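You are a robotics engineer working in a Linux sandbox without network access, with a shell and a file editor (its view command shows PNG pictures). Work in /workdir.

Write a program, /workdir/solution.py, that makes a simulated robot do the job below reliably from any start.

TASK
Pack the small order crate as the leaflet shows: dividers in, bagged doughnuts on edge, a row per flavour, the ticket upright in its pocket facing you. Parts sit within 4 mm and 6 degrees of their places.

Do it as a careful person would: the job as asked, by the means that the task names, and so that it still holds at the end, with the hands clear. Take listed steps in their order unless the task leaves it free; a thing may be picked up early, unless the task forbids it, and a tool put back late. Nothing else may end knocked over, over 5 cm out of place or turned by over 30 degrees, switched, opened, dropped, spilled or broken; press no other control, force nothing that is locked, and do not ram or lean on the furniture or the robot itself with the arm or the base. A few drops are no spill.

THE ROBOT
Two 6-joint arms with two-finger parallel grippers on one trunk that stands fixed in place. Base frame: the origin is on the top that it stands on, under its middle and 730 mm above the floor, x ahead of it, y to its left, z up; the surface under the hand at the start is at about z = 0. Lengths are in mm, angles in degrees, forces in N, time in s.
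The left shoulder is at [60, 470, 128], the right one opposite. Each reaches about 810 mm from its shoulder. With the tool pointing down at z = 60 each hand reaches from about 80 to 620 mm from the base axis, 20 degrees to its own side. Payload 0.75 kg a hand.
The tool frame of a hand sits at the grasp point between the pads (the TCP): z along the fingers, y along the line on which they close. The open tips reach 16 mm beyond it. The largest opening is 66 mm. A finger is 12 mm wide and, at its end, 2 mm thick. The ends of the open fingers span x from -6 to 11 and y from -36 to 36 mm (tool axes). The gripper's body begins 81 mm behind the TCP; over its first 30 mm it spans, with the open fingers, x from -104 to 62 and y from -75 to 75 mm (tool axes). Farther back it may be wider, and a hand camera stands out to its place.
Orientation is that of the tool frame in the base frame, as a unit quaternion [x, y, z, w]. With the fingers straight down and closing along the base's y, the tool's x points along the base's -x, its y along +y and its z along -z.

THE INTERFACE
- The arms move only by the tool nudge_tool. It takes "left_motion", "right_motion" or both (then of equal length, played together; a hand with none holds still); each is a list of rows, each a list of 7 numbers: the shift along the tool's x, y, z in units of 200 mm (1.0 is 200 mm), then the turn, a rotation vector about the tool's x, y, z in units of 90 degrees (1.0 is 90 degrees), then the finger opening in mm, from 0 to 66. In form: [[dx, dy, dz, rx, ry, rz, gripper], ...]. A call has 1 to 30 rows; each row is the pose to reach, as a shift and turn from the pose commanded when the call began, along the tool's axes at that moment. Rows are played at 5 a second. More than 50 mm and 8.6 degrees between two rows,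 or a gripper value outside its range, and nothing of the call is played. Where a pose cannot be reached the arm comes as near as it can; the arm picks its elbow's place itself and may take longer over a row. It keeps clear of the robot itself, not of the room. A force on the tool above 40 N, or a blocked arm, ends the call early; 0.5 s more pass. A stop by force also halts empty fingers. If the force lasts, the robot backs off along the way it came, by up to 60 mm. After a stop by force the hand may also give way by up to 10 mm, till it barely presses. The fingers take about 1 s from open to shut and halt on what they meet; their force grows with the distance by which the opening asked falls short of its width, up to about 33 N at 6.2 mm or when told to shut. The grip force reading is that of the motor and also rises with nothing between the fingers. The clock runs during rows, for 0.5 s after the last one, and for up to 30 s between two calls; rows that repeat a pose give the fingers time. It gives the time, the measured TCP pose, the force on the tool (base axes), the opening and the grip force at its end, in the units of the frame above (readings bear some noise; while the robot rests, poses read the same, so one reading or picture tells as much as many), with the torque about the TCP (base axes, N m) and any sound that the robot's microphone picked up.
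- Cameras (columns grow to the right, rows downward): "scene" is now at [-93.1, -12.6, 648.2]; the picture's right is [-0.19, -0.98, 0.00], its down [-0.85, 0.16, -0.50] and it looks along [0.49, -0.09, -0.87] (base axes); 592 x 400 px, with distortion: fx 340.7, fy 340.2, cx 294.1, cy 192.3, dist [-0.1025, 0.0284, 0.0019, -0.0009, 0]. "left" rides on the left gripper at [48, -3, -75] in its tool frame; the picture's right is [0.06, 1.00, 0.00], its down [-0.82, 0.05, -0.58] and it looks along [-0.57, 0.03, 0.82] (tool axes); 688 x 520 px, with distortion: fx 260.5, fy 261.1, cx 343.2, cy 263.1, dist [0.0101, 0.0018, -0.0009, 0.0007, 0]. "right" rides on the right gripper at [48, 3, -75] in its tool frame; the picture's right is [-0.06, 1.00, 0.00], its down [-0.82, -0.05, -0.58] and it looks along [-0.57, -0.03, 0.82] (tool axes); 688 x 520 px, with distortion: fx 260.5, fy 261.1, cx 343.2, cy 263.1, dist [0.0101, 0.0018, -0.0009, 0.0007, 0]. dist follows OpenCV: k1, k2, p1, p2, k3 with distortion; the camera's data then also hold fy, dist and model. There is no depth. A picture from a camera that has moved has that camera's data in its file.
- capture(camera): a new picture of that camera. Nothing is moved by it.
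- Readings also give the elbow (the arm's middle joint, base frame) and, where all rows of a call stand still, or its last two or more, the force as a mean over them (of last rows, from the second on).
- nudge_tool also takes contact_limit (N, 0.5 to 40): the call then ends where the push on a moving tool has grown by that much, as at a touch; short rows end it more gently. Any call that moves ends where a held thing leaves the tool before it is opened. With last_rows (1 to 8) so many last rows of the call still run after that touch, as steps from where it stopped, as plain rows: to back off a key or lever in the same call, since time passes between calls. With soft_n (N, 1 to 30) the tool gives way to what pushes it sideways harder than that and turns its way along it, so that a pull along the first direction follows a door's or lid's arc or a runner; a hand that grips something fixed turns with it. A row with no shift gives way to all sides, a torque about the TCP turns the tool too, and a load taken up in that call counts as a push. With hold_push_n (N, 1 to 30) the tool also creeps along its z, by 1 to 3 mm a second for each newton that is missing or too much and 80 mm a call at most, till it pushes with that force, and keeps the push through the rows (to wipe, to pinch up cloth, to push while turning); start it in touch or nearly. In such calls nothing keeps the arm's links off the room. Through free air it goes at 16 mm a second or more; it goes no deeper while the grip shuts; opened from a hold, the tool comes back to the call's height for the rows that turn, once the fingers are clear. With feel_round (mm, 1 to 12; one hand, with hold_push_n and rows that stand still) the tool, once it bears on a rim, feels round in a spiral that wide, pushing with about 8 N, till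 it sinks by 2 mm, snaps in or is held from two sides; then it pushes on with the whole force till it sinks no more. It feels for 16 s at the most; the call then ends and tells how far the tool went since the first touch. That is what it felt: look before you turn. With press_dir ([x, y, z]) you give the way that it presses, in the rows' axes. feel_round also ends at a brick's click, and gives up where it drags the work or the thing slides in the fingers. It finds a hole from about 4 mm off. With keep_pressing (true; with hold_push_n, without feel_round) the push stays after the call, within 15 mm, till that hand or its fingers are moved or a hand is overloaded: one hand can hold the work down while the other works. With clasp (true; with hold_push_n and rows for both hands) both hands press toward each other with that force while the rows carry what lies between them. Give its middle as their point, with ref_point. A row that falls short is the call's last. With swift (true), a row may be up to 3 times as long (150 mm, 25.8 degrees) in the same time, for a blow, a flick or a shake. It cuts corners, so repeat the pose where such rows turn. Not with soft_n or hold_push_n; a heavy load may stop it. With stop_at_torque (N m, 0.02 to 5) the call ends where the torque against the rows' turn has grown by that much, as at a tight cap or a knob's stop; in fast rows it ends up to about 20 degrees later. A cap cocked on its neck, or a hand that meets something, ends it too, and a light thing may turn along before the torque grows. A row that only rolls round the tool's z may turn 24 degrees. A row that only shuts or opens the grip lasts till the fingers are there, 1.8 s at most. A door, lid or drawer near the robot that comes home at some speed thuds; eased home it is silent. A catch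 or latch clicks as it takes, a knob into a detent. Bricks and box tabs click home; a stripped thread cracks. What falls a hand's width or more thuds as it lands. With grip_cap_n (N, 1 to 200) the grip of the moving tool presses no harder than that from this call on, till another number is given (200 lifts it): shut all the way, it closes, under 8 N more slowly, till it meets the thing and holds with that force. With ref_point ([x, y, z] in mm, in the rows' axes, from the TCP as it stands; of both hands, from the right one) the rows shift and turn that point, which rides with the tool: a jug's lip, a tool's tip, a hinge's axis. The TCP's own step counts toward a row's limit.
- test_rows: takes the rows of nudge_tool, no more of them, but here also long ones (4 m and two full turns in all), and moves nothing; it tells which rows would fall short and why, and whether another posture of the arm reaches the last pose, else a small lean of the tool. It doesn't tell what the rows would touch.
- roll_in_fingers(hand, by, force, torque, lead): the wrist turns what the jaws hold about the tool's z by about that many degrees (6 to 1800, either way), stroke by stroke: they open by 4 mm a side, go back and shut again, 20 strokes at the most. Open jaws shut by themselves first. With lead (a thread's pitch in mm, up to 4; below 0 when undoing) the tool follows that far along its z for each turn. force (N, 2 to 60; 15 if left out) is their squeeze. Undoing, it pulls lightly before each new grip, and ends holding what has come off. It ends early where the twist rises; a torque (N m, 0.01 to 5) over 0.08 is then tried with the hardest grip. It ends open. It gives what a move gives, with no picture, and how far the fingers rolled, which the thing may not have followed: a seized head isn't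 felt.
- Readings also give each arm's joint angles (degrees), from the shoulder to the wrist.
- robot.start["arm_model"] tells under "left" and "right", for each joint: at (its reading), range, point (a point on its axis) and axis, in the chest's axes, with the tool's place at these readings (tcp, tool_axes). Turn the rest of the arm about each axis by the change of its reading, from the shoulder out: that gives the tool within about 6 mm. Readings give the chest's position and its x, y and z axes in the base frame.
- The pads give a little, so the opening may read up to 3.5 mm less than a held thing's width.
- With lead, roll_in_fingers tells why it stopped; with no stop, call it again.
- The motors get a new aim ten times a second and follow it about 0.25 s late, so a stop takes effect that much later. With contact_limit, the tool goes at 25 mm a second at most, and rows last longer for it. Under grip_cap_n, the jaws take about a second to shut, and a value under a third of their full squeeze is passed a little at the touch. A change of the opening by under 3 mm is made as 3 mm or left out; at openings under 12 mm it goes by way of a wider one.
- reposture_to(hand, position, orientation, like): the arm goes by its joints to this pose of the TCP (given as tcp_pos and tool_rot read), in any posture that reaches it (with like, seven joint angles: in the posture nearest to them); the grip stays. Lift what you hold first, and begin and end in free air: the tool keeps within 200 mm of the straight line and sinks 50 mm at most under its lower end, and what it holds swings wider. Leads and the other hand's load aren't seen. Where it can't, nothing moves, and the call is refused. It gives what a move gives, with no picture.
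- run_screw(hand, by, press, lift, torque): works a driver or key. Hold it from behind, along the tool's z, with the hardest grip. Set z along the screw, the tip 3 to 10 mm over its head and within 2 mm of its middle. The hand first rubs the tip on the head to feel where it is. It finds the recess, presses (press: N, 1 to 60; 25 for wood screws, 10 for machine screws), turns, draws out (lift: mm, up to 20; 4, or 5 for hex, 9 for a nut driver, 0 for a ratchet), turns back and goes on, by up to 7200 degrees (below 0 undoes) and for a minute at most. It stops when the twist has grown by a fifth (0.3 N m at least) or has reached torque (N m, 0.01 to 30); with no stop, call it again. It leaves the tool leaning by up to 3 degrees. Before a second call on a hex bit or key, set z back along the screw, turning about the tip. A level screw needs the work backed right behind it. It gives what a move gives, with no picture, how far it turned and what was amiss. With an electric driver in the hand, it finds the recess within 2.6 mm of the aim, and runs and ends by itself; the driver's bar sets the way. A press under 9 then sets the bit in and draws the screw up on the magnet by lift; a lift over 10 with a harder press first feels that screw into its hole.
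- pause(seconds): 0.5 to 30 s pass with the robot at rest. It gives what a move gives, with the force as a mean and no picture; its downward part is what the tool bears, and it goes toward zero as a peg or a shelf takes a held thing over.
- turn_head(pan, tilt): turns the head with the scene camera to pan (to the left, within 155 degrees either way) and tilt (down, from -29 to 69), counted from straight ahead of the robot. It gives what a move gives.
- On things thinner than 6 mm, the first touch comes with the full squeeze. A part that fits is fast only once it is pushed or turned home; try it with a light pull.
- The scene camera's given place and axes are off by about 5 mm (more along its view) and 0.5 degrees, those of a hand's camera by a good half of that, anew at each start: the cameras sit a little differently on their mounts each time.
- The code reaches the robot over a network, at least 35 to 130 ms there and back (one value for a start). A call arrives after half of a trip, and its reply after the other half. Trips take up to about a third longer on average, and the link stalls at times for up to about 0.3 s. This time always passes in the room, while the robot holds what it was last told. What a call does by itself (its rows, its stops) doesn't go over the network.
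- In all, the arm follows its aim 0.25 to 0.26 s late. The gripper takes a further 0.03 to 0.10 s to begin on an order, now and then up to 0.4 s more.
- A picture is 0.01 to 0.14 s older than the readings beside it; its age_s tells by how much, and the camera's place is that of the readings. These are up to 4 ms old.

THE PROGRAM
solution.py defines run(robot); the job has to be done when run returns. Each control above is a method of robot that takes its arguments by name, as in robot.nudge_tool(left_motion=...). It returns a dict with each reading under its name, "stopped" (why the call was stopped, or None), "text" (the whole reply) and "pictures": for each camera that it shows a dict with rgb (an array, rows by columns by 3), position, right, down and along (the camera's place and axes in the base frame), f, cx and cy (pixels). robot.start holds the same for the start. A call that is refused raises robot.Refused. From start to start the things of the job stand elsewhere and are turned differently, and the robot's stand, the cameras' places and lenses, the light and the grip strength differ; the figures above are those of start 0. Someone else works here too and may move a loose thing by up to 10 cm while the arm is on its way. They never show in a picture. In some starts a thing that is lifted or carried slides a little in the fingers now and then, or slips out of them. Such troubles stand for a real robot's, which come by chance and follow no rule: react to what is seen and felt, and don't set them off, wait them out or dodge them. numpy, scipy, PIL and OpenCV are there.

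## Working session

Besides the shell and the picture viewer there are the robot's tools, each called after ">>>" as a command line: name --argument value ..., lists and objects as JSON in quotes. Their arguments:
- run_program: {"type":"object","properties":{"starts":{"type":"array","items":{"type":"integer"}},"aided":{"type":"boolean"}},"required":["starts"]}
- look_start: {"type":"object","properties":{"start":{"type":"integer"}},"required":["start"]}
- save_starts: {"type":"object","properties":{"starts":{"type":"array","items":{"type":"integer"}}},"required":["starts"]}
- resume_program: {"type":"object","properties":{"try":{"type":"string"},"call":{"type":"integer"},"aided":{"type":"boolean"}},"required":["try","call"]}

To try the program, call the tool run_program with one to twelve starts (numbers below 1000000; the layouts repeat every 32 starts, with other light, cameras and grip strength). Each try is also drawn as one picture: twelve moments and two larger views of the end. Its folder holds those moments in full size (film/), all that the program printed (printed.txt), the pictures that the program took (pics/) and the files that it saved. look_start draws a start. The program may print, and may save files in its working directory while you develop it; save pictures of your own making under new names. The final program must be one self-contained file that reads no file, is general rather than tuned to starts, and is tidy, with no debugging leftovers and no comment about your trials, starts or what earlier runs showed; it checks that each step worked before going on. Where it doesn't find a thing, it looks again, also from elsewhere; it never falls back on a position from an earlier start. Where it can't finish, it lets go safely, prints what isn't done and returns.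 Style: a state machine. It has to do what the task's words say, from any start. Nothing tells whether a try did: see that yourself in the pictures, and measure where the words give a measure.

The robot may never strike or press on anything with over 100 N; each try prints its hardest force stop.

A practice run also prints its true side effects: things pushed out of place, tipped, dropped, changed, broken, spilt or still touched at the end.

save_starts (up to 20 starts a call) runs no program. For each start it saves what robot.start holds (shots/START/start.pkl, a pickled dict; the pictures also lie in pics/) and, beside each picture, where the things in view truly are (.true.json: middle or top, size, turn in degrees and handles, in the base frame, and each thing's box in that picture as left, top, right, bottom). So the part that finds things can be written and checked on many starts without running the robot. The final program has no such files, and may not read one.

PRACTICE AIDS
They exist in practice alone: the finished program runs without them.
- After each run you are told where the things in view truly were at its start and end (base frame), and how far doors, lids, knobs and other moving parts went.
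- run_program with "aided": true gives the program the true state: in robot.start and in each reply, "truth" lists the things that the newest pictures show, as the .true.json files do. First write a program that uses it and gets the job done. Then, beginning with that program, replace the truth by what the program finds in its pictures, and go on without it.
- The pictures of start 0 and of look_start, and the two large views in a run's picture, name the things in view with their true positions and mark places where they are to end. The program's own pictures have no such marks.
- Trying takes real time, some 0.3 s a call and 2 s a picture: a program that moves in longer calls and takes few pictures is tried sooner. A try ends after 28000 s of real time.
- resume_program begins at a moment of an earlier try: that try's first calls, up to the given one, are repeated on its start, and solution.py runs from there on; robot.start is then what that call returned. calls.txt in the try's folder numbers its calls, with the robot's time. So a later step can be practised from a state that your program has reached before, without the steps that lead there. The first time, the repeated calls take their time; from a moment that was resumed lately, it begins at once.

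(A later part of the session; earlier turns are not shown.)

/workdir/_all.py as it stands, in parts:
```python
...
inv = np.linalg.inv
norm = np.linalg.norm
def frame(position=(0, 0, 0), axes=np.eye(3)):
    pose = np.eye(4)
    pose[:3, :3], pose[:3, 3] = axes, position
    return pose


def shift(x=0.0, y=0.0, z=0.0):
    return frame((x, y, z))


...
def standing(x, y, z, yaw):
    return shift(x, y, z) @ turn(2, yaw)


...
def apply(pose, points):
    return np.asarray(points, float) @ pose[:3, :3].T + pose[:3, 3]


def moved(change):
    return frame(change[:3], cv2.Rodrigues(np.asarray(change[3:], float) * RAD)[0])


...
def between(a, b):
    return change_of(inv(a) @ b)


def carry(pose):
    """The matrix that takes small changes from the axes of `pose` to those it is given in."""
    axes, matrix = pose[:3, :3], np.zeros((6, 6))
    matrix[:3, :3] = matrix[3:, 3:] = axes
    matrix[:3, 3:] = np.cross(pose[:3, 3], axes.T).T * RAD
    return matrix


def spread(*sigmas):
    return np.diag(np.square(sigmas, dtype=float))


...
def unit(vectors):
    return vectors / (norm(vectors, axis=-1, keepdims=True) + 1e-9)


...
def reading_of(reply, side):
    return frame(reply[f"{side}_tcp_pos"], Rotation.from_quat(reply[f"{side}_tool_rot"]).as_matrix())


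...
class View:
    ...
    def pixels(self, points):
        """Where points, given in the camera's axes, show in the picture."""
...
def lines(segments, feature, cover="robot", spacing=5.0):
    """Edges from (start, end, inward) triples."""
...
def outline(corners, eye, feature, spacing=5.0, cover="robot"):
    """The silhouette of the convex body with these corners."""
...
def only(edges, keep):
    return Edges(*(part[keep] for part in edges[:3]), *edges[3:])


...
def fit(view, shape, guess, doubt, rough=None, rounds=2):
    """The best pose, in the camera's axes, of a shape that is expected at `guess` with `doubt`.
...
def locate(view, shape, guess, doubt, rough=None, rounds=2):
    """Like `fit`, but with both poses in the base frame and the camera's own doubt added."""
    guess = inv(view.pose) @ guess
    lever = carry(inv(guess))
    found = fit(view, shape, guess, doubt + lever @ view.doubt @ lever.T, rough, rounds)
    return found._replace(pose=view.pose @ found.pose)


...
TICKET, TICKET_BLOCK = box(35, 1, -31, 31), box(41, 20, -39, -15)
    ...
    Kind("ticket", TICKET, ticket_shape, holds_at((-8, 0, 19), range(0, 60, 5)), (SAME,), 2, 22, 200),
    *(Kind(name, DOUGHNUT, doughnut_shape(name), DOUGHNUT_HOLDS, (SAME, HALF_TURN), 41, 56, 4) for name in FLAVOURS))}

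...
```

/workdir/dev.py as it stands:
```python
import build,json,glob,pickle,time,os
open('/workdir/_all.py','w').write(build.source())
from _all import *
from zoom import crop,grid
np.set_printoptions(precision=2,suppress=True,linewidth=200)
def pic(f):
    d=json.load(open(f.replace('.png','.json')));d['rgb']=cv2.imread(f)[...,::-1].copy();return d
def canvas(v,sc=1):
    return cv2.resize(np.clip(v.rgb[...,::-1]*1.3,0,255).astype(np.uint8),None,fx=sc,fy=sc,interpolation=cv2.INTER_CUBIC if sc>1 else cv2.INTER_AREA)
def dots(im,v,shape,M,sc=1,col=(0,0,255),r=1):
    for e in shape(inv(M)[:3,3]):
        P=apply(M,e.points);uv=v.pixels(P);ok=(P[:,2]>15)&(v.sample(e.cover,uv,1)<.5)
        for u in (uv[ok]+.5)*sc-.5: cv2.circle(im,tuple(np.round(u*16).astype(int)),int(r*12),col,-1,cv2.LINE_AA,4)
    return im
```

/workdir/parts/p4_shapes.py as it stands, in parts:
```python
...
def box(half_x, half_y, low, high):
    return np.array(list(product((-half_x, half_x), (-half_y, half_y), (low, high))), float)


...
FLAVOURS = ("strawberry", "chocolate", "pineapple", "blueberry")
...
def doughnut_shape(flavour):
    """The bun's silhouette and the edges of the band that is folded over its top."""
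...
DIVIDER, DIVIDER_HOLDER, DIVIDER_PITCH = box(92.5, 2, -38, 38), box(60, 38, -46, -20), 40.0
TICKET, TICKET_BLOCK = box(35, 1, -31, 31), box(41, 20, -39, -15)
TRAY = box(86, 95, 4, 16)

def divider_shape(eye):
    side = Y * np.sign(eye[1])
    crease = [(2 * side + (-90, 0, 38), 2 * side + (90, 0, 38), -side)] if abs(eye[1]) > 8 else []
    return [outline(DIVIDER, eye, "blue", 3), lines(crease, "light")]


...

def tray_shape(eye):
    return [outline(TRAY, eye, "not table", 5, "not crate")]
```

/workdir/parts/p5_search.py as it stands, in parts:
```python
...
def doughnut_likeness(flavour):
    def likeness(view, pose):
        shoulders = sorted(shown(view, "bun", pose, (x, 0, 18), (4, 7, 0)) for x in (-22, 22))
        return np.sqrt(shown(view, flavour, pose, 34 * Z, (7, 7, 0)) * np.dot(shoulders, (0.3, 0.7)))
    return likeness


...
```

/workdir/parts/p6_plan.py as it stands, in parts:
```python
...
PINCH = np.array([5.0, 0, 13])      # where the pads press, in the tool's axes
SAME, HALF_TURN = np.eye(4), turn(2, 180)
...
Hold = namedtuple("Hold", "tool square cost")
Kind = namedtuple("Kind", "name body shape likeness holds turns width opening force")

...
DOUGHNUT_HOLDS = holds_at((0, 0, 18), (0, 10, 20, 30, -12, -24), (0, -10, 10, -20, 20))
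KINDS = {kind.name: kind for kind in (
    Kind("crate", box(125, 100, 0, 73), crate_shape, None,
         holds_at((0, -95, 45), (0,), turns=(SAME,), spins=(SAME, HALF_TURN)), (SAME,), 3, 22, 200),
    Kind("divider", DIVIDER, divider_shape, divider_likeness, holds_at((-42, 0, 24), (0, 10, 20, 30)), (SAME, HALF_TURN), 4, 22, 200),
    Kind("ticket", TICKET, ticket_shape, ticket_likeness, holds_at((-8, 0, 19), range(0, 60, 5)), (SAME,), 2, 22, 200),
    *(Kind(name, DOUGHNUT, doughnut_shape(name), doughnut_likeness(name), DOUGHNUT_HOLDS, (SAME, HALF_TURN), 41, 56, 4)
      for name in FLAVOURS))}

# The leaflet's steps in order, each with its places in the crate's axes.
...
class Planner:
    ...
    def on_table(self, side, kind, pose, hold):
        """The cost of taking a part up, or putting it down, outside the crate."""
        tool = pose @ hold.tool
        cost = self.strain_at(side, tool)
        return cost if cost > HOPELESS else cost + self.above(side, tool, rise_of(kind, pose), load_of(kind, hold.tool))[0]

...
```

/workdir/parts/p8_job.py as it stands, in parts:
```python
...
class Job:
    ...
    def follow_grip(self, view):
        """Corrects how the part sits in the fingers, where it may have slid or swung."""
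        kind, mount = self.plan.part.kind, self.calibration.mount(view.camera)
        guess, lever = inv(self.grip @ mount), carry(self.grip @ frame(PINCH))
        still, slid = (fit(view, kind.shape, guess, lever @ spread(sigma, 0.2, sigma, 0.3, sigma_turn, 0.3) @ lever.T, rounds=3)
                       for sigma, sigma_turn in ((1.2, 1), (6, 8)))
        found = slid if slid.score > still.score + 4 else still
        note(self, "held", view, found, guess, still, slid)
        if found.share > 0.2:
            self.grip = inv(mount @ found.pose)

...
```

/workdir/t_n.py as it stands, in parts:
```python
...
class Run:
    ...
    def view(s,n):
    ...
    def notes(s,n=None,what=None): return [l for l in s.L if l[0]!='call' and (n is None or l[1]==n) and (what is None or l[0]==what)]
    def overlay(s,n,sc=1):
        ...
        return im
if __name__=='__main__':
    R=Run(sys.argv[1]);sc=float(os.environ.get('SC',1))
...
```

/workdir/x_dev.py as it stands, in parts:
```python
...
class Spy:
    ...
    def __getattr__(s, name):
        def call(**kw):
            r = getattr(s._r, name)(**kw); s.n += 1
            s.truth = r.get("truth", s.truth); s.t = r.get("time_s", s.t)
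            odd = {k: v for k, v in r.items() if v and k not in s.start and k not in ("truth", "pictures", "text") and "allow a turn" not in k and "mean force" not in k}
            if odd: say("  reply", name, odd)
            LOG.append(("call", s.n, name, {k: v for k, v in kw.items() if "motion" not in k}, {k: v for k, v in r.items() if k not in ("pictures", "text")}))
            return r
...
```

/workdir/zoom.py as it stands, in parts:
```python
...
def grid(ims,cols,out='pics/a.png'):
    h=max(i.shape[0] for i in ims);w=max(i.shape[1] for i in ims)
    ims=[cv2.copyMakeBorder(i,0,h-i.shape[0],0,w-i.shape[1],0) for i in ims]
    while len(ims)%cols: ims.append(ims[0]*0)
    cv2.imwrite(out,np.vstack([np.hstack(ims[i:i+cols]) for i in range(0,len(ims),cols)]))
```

```bash
cd /workdir; tail -32 runs/012_start2/notes.txt | cut -c1-200; echo; sed -n '/plan ticket/,$p' runs/012_start6/notes.txt | cut -c1-330 | head -60
```

```text
[317] crate scene 0.58 [ 0.4 -0.   0.9  0.1 -0.   0. ]
[317] plan ticket [305.3 354.1] left lean 35 True cost 1.0 the ticket true-err [3.5 2.7 0.  0.3] tilt 0
[319] part 0.70 like 0.74 [-3.7  3.7 -0.4  0.   0.1 -0.3] true-err [-0.2  6.4 -0.4  0.1] tilt 0
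[321] part 0.64 like 0.93 [ 0.4  0.7 -0.4  0.   0.  -0.5] true-err [ 0.1  7.1 -0.4 -0.4] tilt 0
[326] grasp 0.8
[331] crate left 0.65 [ 0.5 -0.3  0.4 -0.1 -0.  -0.3]
[331] held 0.78 [ 0.1  0.1 -0. ] slid +1.4 [ 1.   0.4 -0.1] true-err [-3.7  0.7 -0.2 -0.5] tilt 1
[337] hover [ 1.4 -1.4  4.   0.3 -0.3 -0.1]
[340] entered False [ 3.1  0.7 22.4  0.6 -1.4  0.4] w 0.8
[340] seated False [ 3.1  0.7 22.4  0.6 -1.4  0.4] w 0.8
[344] crate left 0.58 [ 0.8  0.1  0.4 -0.1 -0.  -0.2]
[344] held 0.47 [0. 0. 0.] slid +2.7 [ 0.7  1.1 -0.5] true-err [-5.9  0.6 -1.1  0.1] tilt 2
[350] hover [ 0.3 -0.8 -0.6 -0.   0.2 -0.2]
[353] entered False [ 2.7  1.2 22.2  0.2 -1.5  0.3] w 0.8
[353] seated False [ 2.7  1.2 22.2  0.2 -1.5  0.3] w 0.8
[357] crate left 0.64 [ 0.1 -0.1  0.1 -0.  -0.  -0.1]
[357] held 0.82 [ 0.1  0.1 -0. ] slid +2.7 [ 0.9  1.  -0.7] true-err [-5.9  1.8 -0.5  0.3] tilt 1
[359] hover [ 0.4 -0.5  0.7  0.2 -0.2 -0.1]
[362] entered False [ 1.5 -0.9 22.4  0.5 -1.4 -0. ] w 0.8
[362] seated False [ 1.5 -0.9 22.4  0.5 -1.4 -0. ] w 0.8
[366] crate left 0.67 [ 0.1  0.4  0.1 -0.  -0.  -0.1]
[366] held 0.69 [ 1.2  0.8 -1. ] slid +7.6 [ 1.2  0.8 -1. ] true-err [-5.9  1.2 -1.3  0.3] tilt 1
[368] hover [ 0.5  0.5  2.  -0.  -0.3 -0. ]
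[371] entered False [ 3.1  1.2 23.7  0.5 -1.3  0.3] w 0.8
[371] seated False [ 3.1  1.2 23.7  0.5 -1.3  0.3] w 0.8
[375] crate left 0.59 [-0.   0.1 -0.  -0.   0.   0.1]
[375] held 0.53 [ 0.   0.1 -0. ] slid -0.7 [-0.1  0.4  0.5] true-err [-4.   0.8  0.2  0.1] tilt 0
[377] hover [-0.5  0.5  1.1  0.   0.  -0.2]
[379] entered True [-1.2  0.7 16.8  0.3 -0.4  0.3] w 0.8
[380] seated True [-1.2  0.5  0.4  0.1 -0.2  0.1] w 0.8
[385] crate left 0.68 [ 0.8  0.3  0.2 -0.  -0.  -0.1]
[385] check 0.70 [-0.2  0.6 -0.  -0.   0.  -0.3] true-err [ 0.8  1.1  0.1 -1. ] tilt 0

[292] plan ticket [391.5 360.5] left lean 40 True cost 1.3 the ticket true-err [-5.3 -6.3  0.   1.6] tilt 0
[295] part 0.64 like 0.77 [ 2.8  4.2 -0.2 -0.1  0.  -0.6] true-err [-2.6 -2.1 -0.2  0.9] tilt 0
[297] part 0.59 like 0.94 [-0.3 -0.2 -0.4 -0.1  0.  -0.3] true-err [-2.8 -2.3 -0.4  0.7] tilt 0
[302] grasp 0.8
[306] crate left 0.76 [ 0.5  0.8  0.3 -0.  -0.   0. ]
[306] held 0.79 [-0.1 -0.1  0. ] slid +1.6 [-0.5 -0.2  0.1] true-err [-5.9  0.5  0.1 -0.1] tilt 1
[308] hover [-0.3 -0.2 -0.  -0.1  0.1  0.2]
[311] entered False [ 2.4  1.  23.6  0.4 -1.5  0.4] w 0.8
[311] seated False [ 2.4  1.  23.6  0.4 -1.5  0.4] w 0.8
[315] crate left 0.75 [ 0.4 -0.1  0.2 -0.  -0.   0.1]
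[315] held 0.80 [-0. -0. -0.] slid -0.0 [-0.2 -0.2 -0.6] true-err [-4.9  0.2  0.   0.3] tilt 0
[317] hover [-0.3 -0.   1.5  0.2  0.1 -0. ]
[320] entered False [ 3.2  1.5 23.3 -0.  -1.6  0.5] w 0.8
[320] seated False [ 3.2  1.5 23.3 -0.  -1.6  0.5] w 0.8
[324] crate left 0.73 [ 0.2  0.2  0.1 -0.  -0.  -0.1]
[324] held 0.82 [ 0.  0. -0.] slid +0.1 [ 0.4  0.3 -0.7] true-err [-5.3  0.6 -0.6  0.2] tilt 0
[326] hover [ 0.1 -0.2  2.3 -0.   0.2 -0.3]
[329] entered False [ 1.9 -0.1 22.7  0.3 -1.5  0.1] w 0.8
[329] seated False [ 1.9 -0.1 22.7  0.3 -1.5  0.1] w 0.8
[333] crate left 0.73 [-0.1  0.1  0.1 -0.  -0.  -0. ]
[333] held 0.45 [ 0.   0.1 -0. ] slid +1.6 [ 0.1  0.5 -0. ] true-err [-5.2  0.2 -0.5  0.8] tilt 1
[335] hover [ 0.2 -0.   3.2  0.   0.  -0.3]
[338] entered False [ 4.3  1.3 22.4  0.1 -1.8  0.1] w 0.8
[338] seated False [ 4.3  1.3 22.4  0.1 -1.8  0.1] w 0.8
[342] crate left 0.75 [ 1.5  0.6  0.7 -0.  -0.1 -0.3]
[342] held 0.70 [ 0.1  0.1 -0.1] slid +2.2 [ 1.3  0.1 -0.9] true-err [-5.   0.7 -0.6 -0.7] tilt 1
[344] hover [ 0.4 -0.1  3.4  0.2 -0.  -0.2]
[347] entered True [ 2.   1.  21.9  0.2 -1.6  0.2] w 0.8
[350] seated False [ 0.4  4.4  7.6  0.9 -1.7  0.3] w 0.8
[354] crate left 0.32 [ 1.5  1.   0.2 -0.  -0.   0.2]
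[354] crate left 0.67 [ 5.7  3.5 -0.   0.  -0.  -1.6]
[354] held 0.43 [ 2.3  4.1 -5.2] slid +10.9 [ 2.3  4.1 -5.2] true-err [-9.9  1.4 -5.8  0.7] tilt 17
  reply nudge_tool {'left hand out of reach, approached as far as the arm can': 'row 1 (row 1: the arm is stretched; short by 11.0 mm and 1.0 degrees)'}
[360] TROUBLE insert: the left arm was stopped (left hand out of reach, approached as far as the arm can: row 1 (row 1: the arm is stretched; short by 11.0 mm and 1.0 degrees))
[370] crate scene 0.50 [ 0.4 -0.3  0.7  0.1 -0.  -0.3]
[372] held 0.53 [ 0.1  0.1 -0.1] slid +0.7 [ 0.4  0.3 -1.9] true-err [-8.2  0.2 -1.3  0.9] tilt 13
[372] carried true-err [-6.1 -3.1 -1.2  0.9] tilt 13
  reply nudge_tool {'stops so far': '1, the hardest at 40 N', 'stopped in row 2 (left hand)': 'the force on the tool passed its limit at 40 N (the readings are from after the stop); the commanded pose is now the measured one'}
[376] TROUBLE set_down: the left arm was stopped (stopped: stopped in row 2 (left hand): the force on the tool passed its limit at 40 N (the readings are from after the stop); the commanded pose is now the measured one)
  reply reposture_to {'stops so far': '1, the hardest at 40 N'}
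  reply nudge_tool {'stops so far': '1, the hardest at 40 N'}
  reply nudge_tool {'stops so far': '1, the hardest at 40 N'}
  reply nudge_tool {'stops so far': '1, the hardest at 40 N'}
  reply nudge_tool {'stops so far': '1, the hardest at 40 N'}
  reply turn_head {'stops so far': '1, the hardest at 40 N'}
  reply turn_head {'stops so far': '1, the hardest at 40 N'}
  reply turn_head {'stops so far': '1, the hardest at 40 N'}
  reply turn_head {'stops so far': '1, the hardest at 40 N'}
  reply turn_head {'stops so far': '1, the hardest at 40 N'}
  reply turn_head {'stops so far': '1, the hardest at 40 N'}
  reply turn_head {'stops so far': '1, the hardest at 40 N'}
[395] crate scene 0.51 [ 0.3 -0.4  0.4  0.1 -0.  -0.4]
  reply nudge_tool {'stops so far': '1, the hardest at 40 N'}
[397] held 0.58 [-0.1 -0.2  0.1] slid +2.0 [-1.3 -0.6  1. ] true-err [-4.1  1.2  1.1  0.9] tilt 2
[397] carried true-err [-2.1 -2.8  0.8  0.7] tilt 2
  reply nudge_tool {'stops so far': '1, the hardest at 40 N'}
  reply nudge_tool {'stops so far': '1, the hardest at 40 N'}
  reply nudge_tool {'stops so far': '1, the hardest at 40 N'}
  reply nudge_tool {'stops so far': '1, the hardest at 40 N'}
  reply nudge_tool {'stops so far': '1, the hardest at 40 N'}
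```

```bash
cd /workdir && export OMP_NUM_THREADS=1 OPENBLAS_NUM_THREADS=1; sed -i 's/and "mean force" not in k}/and "mean force" not in k and "so far" not in k}/' x_dev.py; cat >> t_n.py <<'E'
E
python - <<'E'
p='/workdir/t_n.py';s=open(p).read()
s=s.replace("if __name__","""    def truth(s,n): 
        T=None
        for l in s.L:
            if l[0]=='call' and l[1]<=n: T=l[4].get('truth',T)
        return T
    def reply(s,n): return [l for l in s.L if l[0]=='call' and l[1]==n][0][4]
def true_pose(t):
    n = t["name"]
    if "order crate" in n: return standing(*t["centre"][:2], 0, t["yaw"]) @ shift(y=-3.5)
    return standing(*t["centre"], t["yaw"] + 90 * n.endswith("divider"))
if __name__""")
open(p,'w').write(s)
E
python - <<'E'
from t_n import *
R=Run('012_start6');ims=[]
for n in (295,297,306):
    im=R.overlay(n,2);v=R.view(n)
    T=R.truth(n);tk=[t for t in T if t['name'].endswith('order ticket')][0];print(tk)
    if n==306:
        cr=[t for t in T if 'order crate' in t['name']][0];print(cr)
        C=R.notes(n,'crate')[0][5][0];M=C@inv(true_pose(cr))@true_pose(tk)
        for p in v.pixels(apply(M,TICKET)): cv2.circle(im,tuple(((p+.5)*2).astype(int)),3,(0,255,0),-1)
    ims.append(im[:700,450:900])
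grid(ims,3)
E
```

```text
{'name': 'order ticket', 'centre': [395.0, 353.0, 39.0], 'size': [70.0, 2.0, 62.0], 'yaw': -115.0, 'tilt': 0, 'foot_top_z': [8.0, 70.0]}
{'name': 'order ticket', 'centre': [395.0, 353.0, 39.0], 'size': [70.0, 2.0, 62.0], 'yaw': -115.0, 'tilt': 0, 'foot_top_z': [8.0, 70.0]}
{'name': 'order ticket', 'centre': [440.0, -75.0, 134.0], 'size': [70.0, 2.0, 62.0], 'yaw': -92.0, 'tilt': 1, 'foot_top_z': [103.0, 165.0]}
{'name': 'small order crate', 'centre': [346.0, -67.0, 37.0], 'size': [250.0, 200.0, 73.0], 'yaw': -92.0, 'tilt': 0, 'foot_top_z': [0.0, 73.0]}
```

View /workdir/pics/a.png

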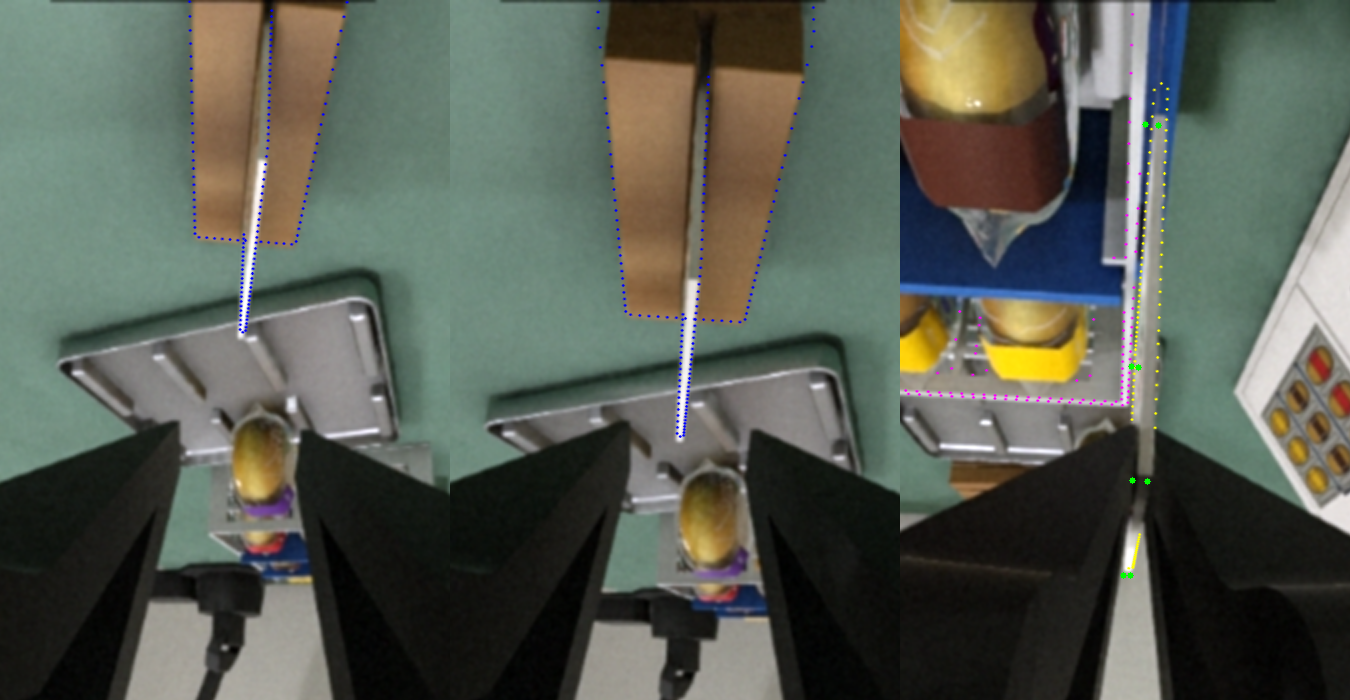

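```bash
cd /workdir && export OMP_NUM_THREADS=1 OPENBLAS_NUM_THREADS=1; python - <<'E'
from t_n import *
ims=[]
for run,ns in (('012_start6',(295,297)),('012_start2',(319,321))):
  R=Run(run)
  for n in ns:
    im=R.overlay(n,2);v=R.view(n);M=inv(v.pose)@R.notes(n,'part')[0][5][0]
    print(inv(M)[:3,3],np.sqrt(np.diag(R.notes(n,'part')[0][5][1])),np.sqrt(np.diag(v.doubt)))
    for p in v.pixels(apply(M,np.r_[TICKET,TICKET_BLOCK])): cv2.circle(im,tuple(((p+.5)*2).astype(int)),3,(0,255,0),-1)
    ims.append(im[:560,520:860])
grid(ims,4)
E
```

```text
[-128.93   -7.57  149.59] [1.72 0.24 1.49 0.35 0.43 0.4 ] [2.44 1.84 1.81 0.33 0.34 0.31]
[-110.5    -2.53   98.99] [1.68 0.19 1.26 0.33 0.43 0.29] [2.45 1.71 1.83 0.33 0.35 0.3 ]
[-113.34   -6.03  159.46] [1.76 0.18 1.85 0.37 0.43 0.36] [2.32 2.3  1.65 0.32 0.35 0.32]
[-101.84   -2.41  108.26] [1.53 0.17 1.3  0.33 0.42 0.31] [2.41 2.14 1.66 0.32 0.37 0.31]
```

View /workdir/pics/a.png

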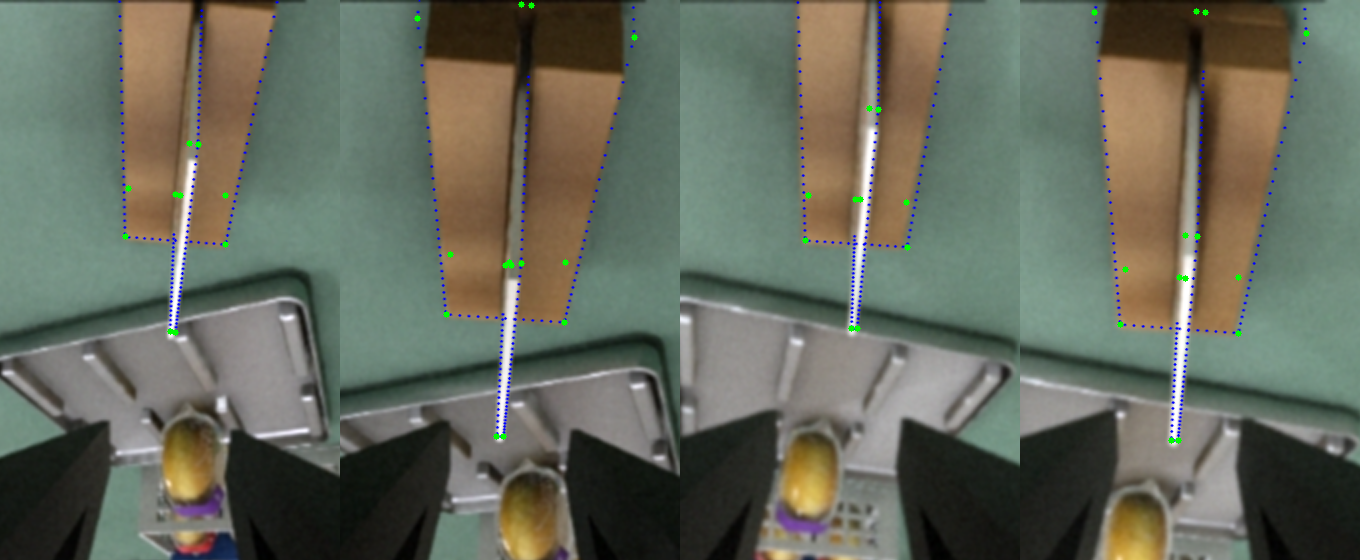

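```bash
cd /workdir && export OMP_NUM_THREADS=1 OPENBLAS_NUM_THREADS=1; grep -h -o '"name": "[a-z ]*holder"[^}]*' shots/*/pics/*.true.json | tr -d '\n ' | sed 's/"name"/\n/g' | cut -c1-140 | awk 'NR%9==0' | head; python - <<'E'
from t_n import *
from scipy.optimize import least_squares
for run in ('012_start6','012_start2'):
  R=Run(run)
  print({(t['name'],tuple(t['size'])) for l in R.L if l[0]=='call' for t in l[4].get('truth',[]) if 'holder' in t['name']})
# hand-read corners (2x crop coordinates): block far L,R; block near L,R; ticket near top, far top
obs={('012_start6',297):[(447-340,315),(565-340,322),(425-340,58),(624-340,73),(512-340,279),(500-340,440)],
     ('012_start2',321):[(1121-1020,325),(1239-1020,332),(1099-1020,55),(1290-1020,70),(1187-1020,255),(1175-1020,443)]}
for (run,n),o in obs.items():
  R=Run(run);v=R.view(n);M=inv(v.pose)@R.notes(n,'part')[0][5][0];o=(np.array(o)+[520,0])/2-.5
  def f(x):
    a,b,h=x[6:];P=np.array([(a,b,h),(a,-b,h),(-a,b,h),(-a,-b,h),(-35,0,31),(35,0,31)])
    u=v.pixels(apply(M@moved(x[:6]),P))
    if u[0,0]>u[1,0]: u=u[[1,0,3,2,4,5]]
    return np.r_[(u-o).ravel(),x[3:5]/.3]
  r=least_squares(f,np.r_[np.zeros(6),41,20,-15]);print(r.x,r.fun)
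E
```

```text
:"dividerholder","centre":[328.0,-422.0,13.0],"size":[75.0,120.0,26.0],"yaw":-90.0,"tilt":0,"foot_top_z":[0.0,26.0],"box":[323,0,403,128]
:"dividerholder","centre":[317.0,-434.0,13.0],"size":[75.0,120.0,26.0],"yaw":-65.0,"tilt":0,"foot_top_z":[0.0,26.0],"box":[331,0,444,133]
{('piston holder', (52.0, 52.0, 22.0)), ('ticket holder', (78.0, 40.0, 24.0)), ('divider holder', (75.0, 120.0, 26.0))}
{('piston holder', (52.0, 52.0, 22.0)), ('ticket holder', (78.0, 40.0, 24.0)), ('divider holder', (75.0, 120.0, 26.0))}
[  5.56   0.19  -1.45   0.14  -0.02   0.21  38.73  20.05 -16.07] [ 0.55 -0.23 -0.39  0.11 -0.8  -0.38 -0.35  0.4   0.81  0.05  0.29 -0.01  0.47 -0.08]
[  6.62  -0.15  -2.89  -0.06  -0.05   0.71  38.97  20.03 -16.39] [ 0.9  -0.17 -0.77 -0.07 -0.43 -0.13  0.53  0.28 -0.21 -0.01  0.09  0.01 -0.19 -0.15]
```

```bash
cd /workdir && export OMP_NUM_THREADS=1 OPENBLAS_NUM_THREADS=1; python - <<'E'
p='parts/p4_shapes.py';s=open(p).read()
s=s.replace("box(41, 20, -39, -15)","box(39, 20, -39, -15)")
a=s.index('def divider_shape');b=s.index('def tray_shape')
s=s[:a]+'''def corners(body, eye, feature, count):
    """A box's edges along y, for an eye that is near and looks along its x: all that then fix its x and z."""
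    middle, across = body.mean(0), Y * body[:, 1].max() / 2
    rims, creases = [], []
    for corner in body[body[:, 1] > 0] * (1, 0, 1) if 3 * abs(eye[1]) < norm(eye) < 320 else []:
        facing = (unit(eye - corner) * np.sign(corner - middle) > 0.05).sum()
        rims += [(corner - across, corner + across, unit(middle - corner))] * int(facing == 1)
        creases += [(corner - across, corner + across, 0 * Z)] * int(facing == 2)
    return [lines(group, name, "nothing", 2 * across[1] / count) for group, name in ((rims, feature), (creases, "light"))]


def divider_shape(eye):
    side = Y * np.sign(eye[1])
    crease = [(2 * side + (-90, 0, 38), 2 * side + (90, 0, 38), -side)] if abs(eye[1]) > 8 else []
    return [outline(DIVIDER, eye, "blue", 3), lines(crease, "light"), *corners(DIVIDER, eye, "blue", 8)]


def divider_pair_shape(eye):
    return [edges._replace(points=edges.points + offset)
            for offset in np.outer((-0.5, 0.5), Y * DIVIDER_PITCH) for edges in divider_shape(eye - offset)]


def ticket_shape(eye):
    return [outline(TICKET, eye, "paper", 2), *corners(TICKET, eye, "paper", 8)]


def ticket_in_block_shape(eye):
    block = outline(TICKET_BLOCK, eye, "wood", 3)
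    crossing = block.points + (eye - block.points) * (block.points[:, 1:2] / (block.points[:, 1:2] - eye[1] + 1e-9))
    hidden = (block.points[:, 1] * eye[1] < 0) & (abs(eye[1]) > 1) & (abs(crossing) < TICKET[-1] + 2).all(1)
    return [*(only(edges, edges.points[:, 2] > -13) for edges in ticket_shape(eye)),
            only(block, ~hidden), corners(TICKET_BLOCK, eye, "wood", 10)[1]]


'''+s[b:]
open(p,'w').write(s)
E
cat > t_held.py <<'E'
from t_n import *
for run in sys.argv[2:]:
  R=Run(run)
  for l in R.notes():
    if l[7]!=sys.argv[1] or l[0] not in('held','part'): continue
    n=l[1];v=R.view(n);K=KINDS[l[7]]
    if l[0]=='part':
        f=locate(v,ticket_in_block_shape if l[7]=='ticket' else K.shape,l[6],on_table(7,10),rounds=3);print(n,'part %.2f'%f.share,between(l[5][0],f.pose),np.sqrt(np.diag(f.doubt))[[0,2]]);continue
    T=R.truth(n);cr=[t for t in T if 'order crate' in t['name']];C=R.notes(n,'crate')
    if not cr or not C: continue
    C=C[-1][5][0];M=[C@inv(true_pose(cr[0]))@true_pose(t) for t in T if t['name'].endswith(l[7]) or l[7]+' dough' in t['name']];M=min(M,key=lambda M:norm((M-l[6])[:3,3]))
    if abs(between(M,l[6])[5])>90: M=M@HALF_TURN
    grip=inv(l[6])@inv(inv(reading_of(R.reply(n),v.camera))@v.stated);lever=carry(grip@frame(PINCH))
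    F=[fit(v,K.shape,l[6],lever@spread(s,.2,s,.3,t,.3)@lever.T,rounds=3) for s,t in((1.2,1),(6,8))]
    print(n,'held guess',between(M,l[6])[[0,2,4]],'still',between(M,F[0].pose)[[0,2,4]],'slid',between(M,F[1].pose)[[0,2,4]],'%+.1f %.2f'%(F[1].score-F[0].score,F[1].share))
E
python t_held.py ticket 012_start6 012_start2 | cut -c1-170; python t_held.py divider 012_start6 012_start2 011| cut -c1-170; grep -c "entered False" runs/012*/notes.txt;grep -B3 -A1 "entered False" runs/012_start6/notes.txt | head -20
```

```text
295 part 0.61 [ 3.57  0.13  0.38  0.13  0.02 -0.29] [1.38 1.25]
297 part 0.58 [ 4.17  0.05 -0.17  0.03 -0.07 -0.13] [0.62 0.64]
27 part 0.83 [-0.19 -0.04  0.05 -0.   -0.01  0.03] [0.33 0.97]
29 part 0.89 [-0.08 -0.    0.22 -0.   -0.02  0.01] [0.28 0.77]
runs/012_start0/notes.txt:0
runs/012_start2/notes.txt:4
runs/012_start3/notes.txt:0
runs/012_start6/notes.txt:18
[306] crate left 0.76 [ 0.5  0.8  0.3 -0.  -0.   0. ]
[306] held 0.79 [-0.1 -0.1  0. ] slid +1.6 [-0.5 -0.2  0.1] true-err [-5.9  0.5  0.1 -0.1] tilt 1
[308] hover [-0.3 -0.2 -0.  -0.1  0.1  0.2]
[311] entered False [ 2.4  1.  23.6  0.4 -1.5  0.4] w 0.8
[311] seated False [ 2.4  1.  23.6  0.4 -1.5  0.4] w 0.8
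[315] crate left 0.75 [ 0.4 -0.1  0.2 -0.  -0.   0.1]
[315] held 0.80 [-0. -0. -0.] slid -0.0 [-0.2 -0.2 -0.6] true-err [-4.9  0.2  0.   0.3] tilt 0
[317] hover [-0.3 -0.   1.5  0.2  0.1 -0. ]
[320] entered False [ 3.2  1.5 23.3 -0.  -1.6  0.5] w 0.8
[320] seated False [ 3.2  1.5 23.3 -0.  -1.6  0.5] w 0.8
[324] crate left 0.73 [ 0.2  0.2  0.1 -0.  -0.  -0.1]
[324] held 0.82 [ 0.  0. -0.] slid +0.1 [ 0.4  0.3 -0.7] true-err [-5.3  0.6 -0.6  0.2] tilt 0
[326] hover [ 0.1 -0.2  2.3 -0.   0.2 -0.3]
[329] entered False [ 1.9 -0.1 22.7  0.3 -1.5  0.1] w 0.8
[329] seated False [ 1.9 -0.1 22.7  0.3 -1.5  0.1] w 0.8
[333] crate left 0.73 [-0.1  0.1  0.1 -0.  -0.  -0. ]
[333] held 0.45 [ 0.   0.1 -0. ] slid +1.6 [ 0.1  0.5 -0. ] true-err [-5.2  0.2 -0.5  0.8] tilt 1
[335] hover [ 0.2 -0.   3.2  0.   0.  -0.3]
[338] entered False [ 4.3  1.3 22.4  0.1 -1.8  0.1] w 0.8
[338] seated False [ 4.3  1.3 22.4  0.1 -1.8  0.1] w 0.8Traceback (most recent call last):
  File "/workdir/t_held.py", line 13, in <module>
    grip=inv(l[6])@inv(inv(reading_of(R.reply(n),v.camera))@v.stated);lever=carry(grip@frame(PINCH))
                           ~~~~~~~~~~^^^^^^^^^^^^^^^^^^^^^
  File "/workdir/_all.py", line 131, in reading_of
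    return frame(reply[f"{side}_tcp_pos"], Rotation.from_quat(reply[f"{side}_tool_rot"]).as_matrix())
                 ~~~~~^^^^^^^^^^^^^^^^^^^
KeyError: 'left_tcp_pos'
Traceback (most recent call last):
  File "/workdir/t_held.py", line 13, in <module>
    grip=inv(l[6])@inv(inv(reading_of(R.reply(n),v.camera))@v.stated);lever=carry(grip@frame(PINCH))
                           ~~~~~~~~~~^^^^^^^^^^^^^^^^^^^^^
  File "/workdir/_all.py", line 131, in reading_of
    return frame(reply[f"{side}_tcp_pos"], Rotation.from_quat(reply[f"{side}_tool_rot"]).as_matrix())
                 ~~~~~^^^^^^^^^^^^^^^^^^^
KeyError: 'right_tcp_pos'
```

```bash
cd /workdir && export OMP_NUM_THREADS=1 OPENBLAS_NUM_THREADS=1; sed -i 's/R.reply(n),v.camera/R.reply(n-1),v.camera/' t_held.py; python t_held.py ticket 012_start6 012_start2 | cut -c1-170 | awk 'NR<14 || NR>32'; python t_held.py divider 012_start6 012_start2 011| cut -c1-170 | grep held
```

```text
295 part 0.61 [ 3.57  0.13  0.38  0.13  0.02 -0.29] [1.38 1.25]
297 part 0.58 [ 4.17  0.05 -0.17  0.03 -0.07 -0.13] [0.62 0.64]
306 held guess [-5.75 -0.39  0.57] still [-5.39  0.46  0.9 ] slid [-1.25 -0.61  0.29] +3.3 0.84
315 held guess [-4.92 -0.19  0.49] still [-4.61  0.9   0.53] slid [-1.31  1.5   2.69] +7.2 0.85
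324 held guess [-5.1  -1.05  0.21] still [-4.74  0.09  0.23] slid [-0.34 -0.94 -0.54] +8.4 0.87
333 held guess [-5.3  -1.01  0.32] still [-5.13 -0.4   0.53] slid [-0.25 -0.65 -1.46] +17.4 0.58
342 held guess [-5.45 -0.96  0.42] still [-5.2  -0.44  0.56] slid [-0.39 -0.6  -1.51] +19.7 0.81
354 held guess [-10.02  -5.99   0.44] still [-9.94 -5.84  0.47] slid [-13.67 -11.75   3.09] +10.2 0.40
405 part 0.64 [ 4.8   0.06  0.03  0.03  0.01 -0.11] [1.45 1.17]
407 part 0.59 [ 4.01  0.05  0.32  0.06  0.11 -0.11] [0.64 0.62]
417 held guess [-7.16 -0.95  0.42] still [-7.09 -0.24  0.68] slid [-7.69 -0.12  0.75] +0.2 0.46
426 held guess [-5.3  -0.3   0.51] still [-4.9   0.55  0.42] slid [ 0.91 -0.44 -0.26] +13.6 0.81
437 held guess [-6.31 -0.9  -0.03] still [-6.01 -0.1  -0.12] slid [-0.03 -0.97 -1.01] +11.3 0.87
309 part 0.04 [-0.    0.02  0.    0.    0.   -0.04] [7.28 2.93]
319 part 0.68 [ 3.9   0.03 -0.12 -0.04  0.02 -0.38] [1.15 1.35]
321 part 0.65 [ 4.88 -0.03 -0.79 -0.17 -0.15 -0.21] [0.57 0.66]
331 held guess [-3.74 -0.72  0.29] still [-3.37  0.01  0.52] slid [-0.21  2.81  7.45] +17.7 0.89
344 held guess [-5.84 -1.2  -0.1 ] still [-5.33  0.11 -0.09] slid [-11.03   2.18   1.14] +11.9 0.63
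357 held guess [-6.25 -0.69  0.32] still [-5.56  0.57  0.1 ] slid [-2.32  3.15  6.47] +15.6 0.89
366 held guess [-5.99 -1.79 -0.04] still [-5.45 -0.53 -0.19] slid [-2.26  1.98  6.03] +7.8 0.71
375 held guess [-4.51  0.02  0.3 ] still [-4.6   0.47  0.88] slid [-4.63  0.51  0.98] +1.3 0.61
39 held guess [-0.94 -1.06  0.35] still [-1.24 -1.03  0.22] slid [-0.54 -4.11 -1.9 ] +13.2 0.47
62 held guess [-0.64 -1.82  0.08] still [-1.15 -1.78 -0.04] slid [-0.42 -4.89 -2.12] +13.7 0.46
40 held guess [ 0.83 -0.34  0.07] still [ 0.39 -0.7   0.26] slid [-4.73 -8.4   8.91] -6.4 0.53
67 held guess [ 0.21 -0.6  -0.11] still [ 0.02 -1.19  0.24] slid [ 0.51 -4.09 -1.76] +13.8 0.56
40 held guess [ 0.29 -0.6   0.11] still [ 0.49 -1.    0.29] slid [-4.58 -6.66  7.97] -7.4 0.52
65 held guess [-0.31 -0.86 -0.03] still [-0.49 -1.42  0.29] slid [-0.14 -4.18 -1.66] +13.6 0.56
```

```bash
cd /workdir && export OMP_NUM_THREADS=1 OPENBLAS_NUM_THREADS=1; python - <<'E'
from t_n import *
ims=[]
for run,n in (('012_start6',39),('012_start2',40),('012_start2',67),('012_start2',331),('012_start2',344),('012_start6',417)):
    R=Run(run);v=R.view(n);l=R.notes(n,'held')[0];im=canvas(v,2);im=np.clip((im/255.)**.7*255,0,255).astype(np.uint8)
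    G=l[6]@shift(x=5*(l[7]=='ticket'))
    P=apply(G,KINDS[l[7]].body);print(np.round(inv(G)[:3,3]))
    for p in v.pixels(P[P[:,2]>5]): 
        p=((p+.5)*2).astype(int);cv2.line(im,(p[0]-45,p[1]),(p[0]-25,p[1]),(0,255,0))
    ims.append(im[:900,570:800])
grid(ims,6)
E
```

```text
[-86.   3. 111.]
[-82.   2. 111.]
[-83.   2. 107.]
[-94.  -1.  63.]
[-94.  -1.  63.]
[-103.   -3.   48.]
```

View /workdir/pics/a.png

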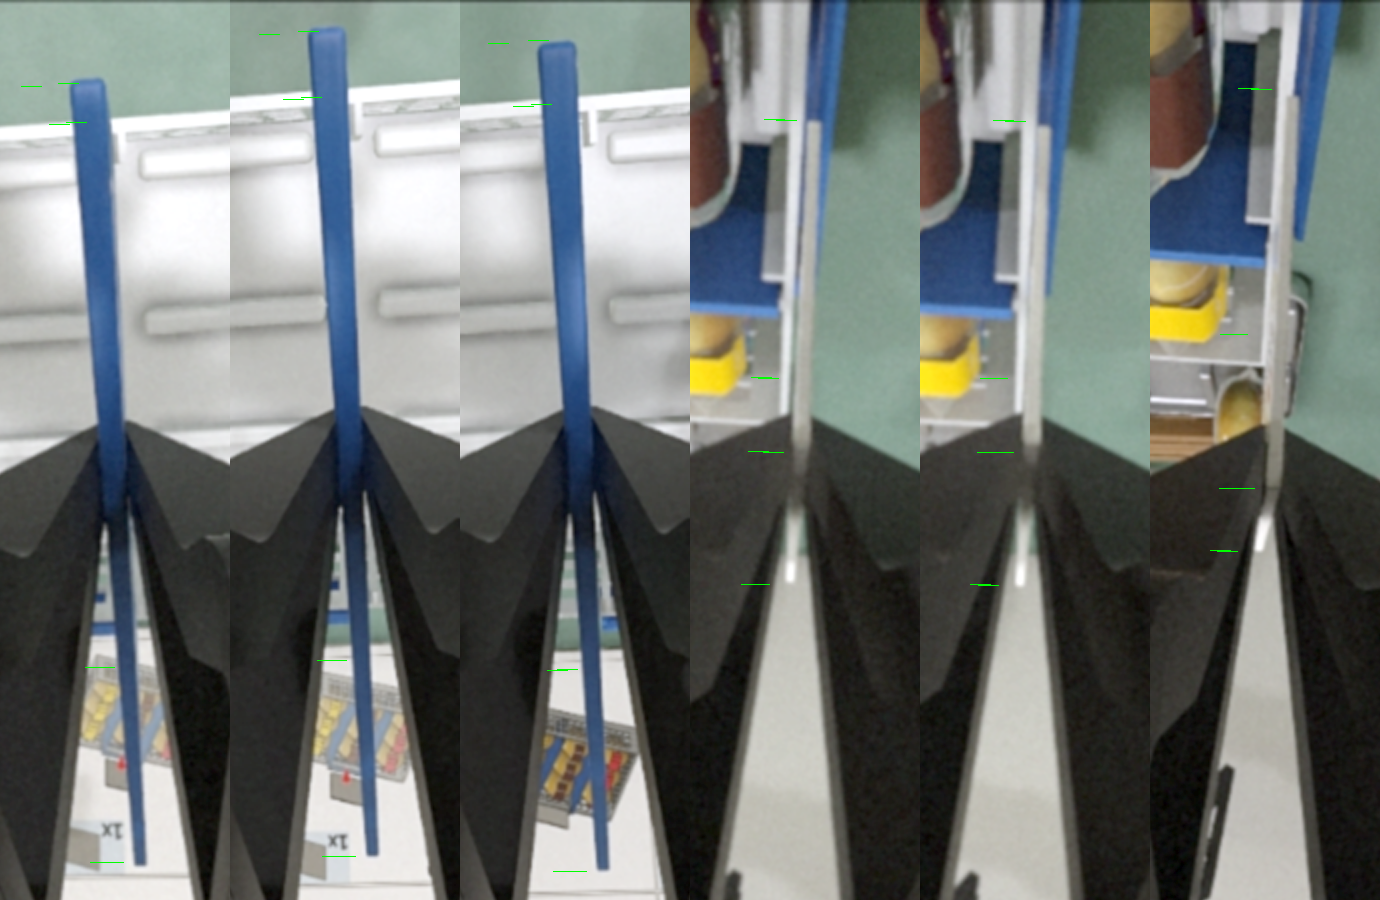

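```bash
cd /workdir && export OMP_NUM_THREADS=1 OPENBLAS_NUM_THREADS=1; python - <<'E'
p='parts/p4_shapes.py';s=open(p).read()
s=s.replace('''def tray_shape''','''def held_card_shape(body, feature):
    """A card as the camera of the hand that holds it sees it: a strip, of which mainly the ends tell."""
    return lambda eye: [outline(body, eye, feature, 16), corners(body, eye, feature, 10)[0]]


def tray_shape''')
open(p,'w').write(s)
p='parts/p6_plan.py';s=open(p).read()
s=s.replace('"name body shape likeness holds','"name body shape held_shape likeness holds')
s=s.replace('crate_shape, None,','crate_shape, None, None,')
s=s.replace('DIVIDER, divider_shape, divider_likeness, holds_at','DIVIDER, divider_shape, held_card_shape(DIVIDER, "blue"), divider_likeness,\n         holds_at')
s=s.replace('TICKET, ticket_shape, ticket_likeness, holds_at','TICKET, ticket_shape, held_card_shape(TICKET, "paper"), ticket_likeness,\n         holds_at')
s=s.replace('''doughnut_shape(name), doughnut_likeness(name), DOUGHNUT_HOLDS,''','''doughnut_shape(name), doughnut_shape(name), doughnut_likeness(name),
           DOUGHNUT_HOLDS,''').replace('''4)
      for name in FLAVOURS''','4) for name in FLAVOURS')
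open(p,'w').write(s)
p='parts/p8_job.py';s=open(p).read()
s=s.replace("fit(view, kind.shape, guess, lever","fit(view, kind.held_shape, guess, lever")
open(p,'w').write(s)
E
sed -i 's/F=\[fit(v,K.shape,l\[6\],lever@spread(s,.2,s,.3,t,.3)/F=[fit(v,K.held_shape,l[6],lever@spread(s*.6+.5,.2,s,.3,t,.3)/' t_held.py
python t_held.py ticket 012_start6 012_start2 | cut -c1-170 |grep held| awk 'NR<10 || NR>22'; python t_held.py divider 012_start6 012_start2 011| cut -c1-170 | grep held; grep -h "\] held" runs/012_start2/notes.txt runs/012_start6/notes.txt | awk 'NR>2 && NR<12 || NR>18 && NR<28'
```

```text
306 held guess [-5.75 -0.39  0.57] still [-5.26  0.14  0.35] slid [-1.1  -0.81 -0.06] +6.7 0.91
315 held guess [-4.92 -0.19  0.49] still [-4.67  0.69  0.11] slid [-0.03 -0.61 -1.  ] +9.7 0.90
324 held guess [-5.1  -1.05  0.21] still [-4.83 -0.12 -0.2 ] slid [-0.19 -1.16 -0.92] +10.9 0.95
333 held guess [-5.3  -1.01  0.32] still [-5.31 -1.01  0.32] slid [-0.11 -0.85 -1.81] +20.9 0.82
342 held guess [-5.45 -0.96  0.42] still [-5.44 -0.94  0.41] slid [-0.37 -0.66 -1.62] +20.4 0.85
354 held guess [-10.02  -5.99   0.44] still [-10.03  -5.98   0.44] slid [-11.37 -14.91  12.26] +15.5 0.65
417 held guess [-7.16 -0.95  0.42] still [-7.06 -0.49  0.21] slid [-7.22 -0.54 -0.03] +1.7 0.51
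426 held guess [-5.3  -0.3   0.51] still [-5.11  0.45  0.18] slid [ 0.65 -0.04  0.46] +9.8 0.87
437 held guess [-6.31 -0.9  -0.03] still [-6.1  -0.08 -0.4 ] slid [-0.33 -0.61 -0.4 ] +9.7 0.93
357 held guess [-6.25 -0.69  0.32] still [-5.52  0.45 -0.16] slid [-0.32 -1.97 -2.89] +8.4 0.94
366 held guess [-5.99 -1.79 -0.04] still [-5.59 -0.7  -0.49] slid [-0.28 -3.03 -3.14] +10.7 0.87
375 held guess [-4.51  0.02  0.3 ] still [-4.53  0.12  0.27] slid [-7.43  1.27  1.07] +0.5 0.81
39 held guess [-0.94 -1.06  0.35] still [-1.25 -0.94  0.26] slid [-1.11 -1.47 -0.11] +1.6 0.51
62 held guess [-0.64 -1.82  0.08] still [-1.14 -1.69 -0.02] slid [-1.05 -2.29 -0.37] +1.4 0.51
40 held guess [ 0.83 -0.34  0.07] still [ 0.38 -0.63  0.3 ] slid [ 0.39 -0.77  0.22] +0.3 0.65
67 held guess [ 0.21 -0.6  -0.11] still [ 0.02 -1.14  0.27] slid [ 0.05 -1.38  0.13] +0.5 0.63
40 held guess [ 0.29 -0.6   0.11] still [ 0.48 -0.93  0.32] slid [ 0.5  -1.14  0.19] +4.1 0.63
65 held guess [-0.31 -0.86 -0.03] still [-0.49 -1.36  0.32] slid [-0.49 -1.48  0.27] +4.2 0.62
[94] held 0.48 [ 0.7  1.6 -1.9] slid +8.3 [ 0.7  1.6 -1.9] true-err [1.7 1.9 0.  0.2] tilt 1
[119] held 0.50 [ 1.1 -0.6 -1.9] slid +12.2 [ 1.1 -0.6 -1.9] true-err [0.5 2.  1.8 0.1] tilt 1
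[141] held 0.45 [-0.7  2.   0.5] slid +6.2 [-0.7  2.   0.5] true-err [-0.8 -1.3 -1.8 -0.1] tilt 0
[167] held 0.49 [ 1.   1.5 -1.9] slid +12.9 [ 1.   1.5 -1.9] true-err [-0.5  0.5  0.1 -0. ] tilt 0
[197] held 0.45 [-2.9  0.2  3. ] slid +14.3 [-2.9  0.2  3. ] true-err [1.1 0.9 0.5 0.1] tilt 1
[221] held 0.49 [-0.8  2.  -0.5] slid +15.2 [-0.8  2.  -0.5] true-err [ 1.6  1.  -1.8  0.1] tilt 1
[245] held 0.46 [-0.4  2.3 -0.6] slid +8.5 [-0.4  2.3 -0.6] true-err [-0.2  0.3 -0.5  1. ] tilt 1
[267] held 0.50 [ 0.6  1.3 -2. ] slid +4.3 [ 0.6  1.3 -2. ] true-err [ 0.2 -1.  -0.7  0.3] tilt 0
[296] held 0.42 [ 0.9 -1.4  1.9] slid +6.0 [ 0.9 -1.4  1.9] true-err [-0.7  0.4  2.8  1.4] tilt 1
[85] held 0.53 [-0.   1.5 -2.2] slid +4.8 [-0.   1.5 -2.2] true-err [ 1.6 -0.3 -0.8 -0. ] tilt 1
[109] held 0.57 [ 1.3  0.3 -1.9] slid +13.7 [ 1.3  0.3 -1.9] true-err [ 0.4 -0.7  0.4  0. ] tilt 0
[133] held 0.54 [-3.3 -0.8  2.5] slid +13.8 [-3.3 -0.8  2.5] true-err [ 1.   0.9  0.4 -0.1] tilt 0
[158] held 0.40 [ 1.7 -0.6 -2. ] slid +11.4 [ 1.7 -0.6 -2. ] true-err [0.1 0.3 0.5 0.4] tilt 0
[181] held 0.45 [ 2.5 -1.3 -2. ] slid +7.7 [ 2.5 -1.3 -2. ] true-err [-1.4  0.2  1.8  1. ] tilt 0
[205] held 0.41 [ 0.9  0.8 -1.8] slid +9.0 [ 0.9  0.8 -1.8] true-err [-0.7 -0.3  0.5 -0.3] tilt 1
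[233] held 0.42 [-0.1 -0.1 -0.2] slid +4.0 [ 0.9 -0.5 -1.2] true-err [0.5 0.9 0.1 0.1] tilt 0
[256] held 0.47 [-0.8 -1.2  0.2] slid +4.6 [-0.8 -1.2  0.2] true-err [ 0.9 -0.9  0.1  0. ] tilt 0
[279] held 0.49 [-0.2  1.   0.2] slid +3.9 [-0.6  1.2  0.6] true-err [-1.   0.4 -0.6 -0.1] tilt 1
```

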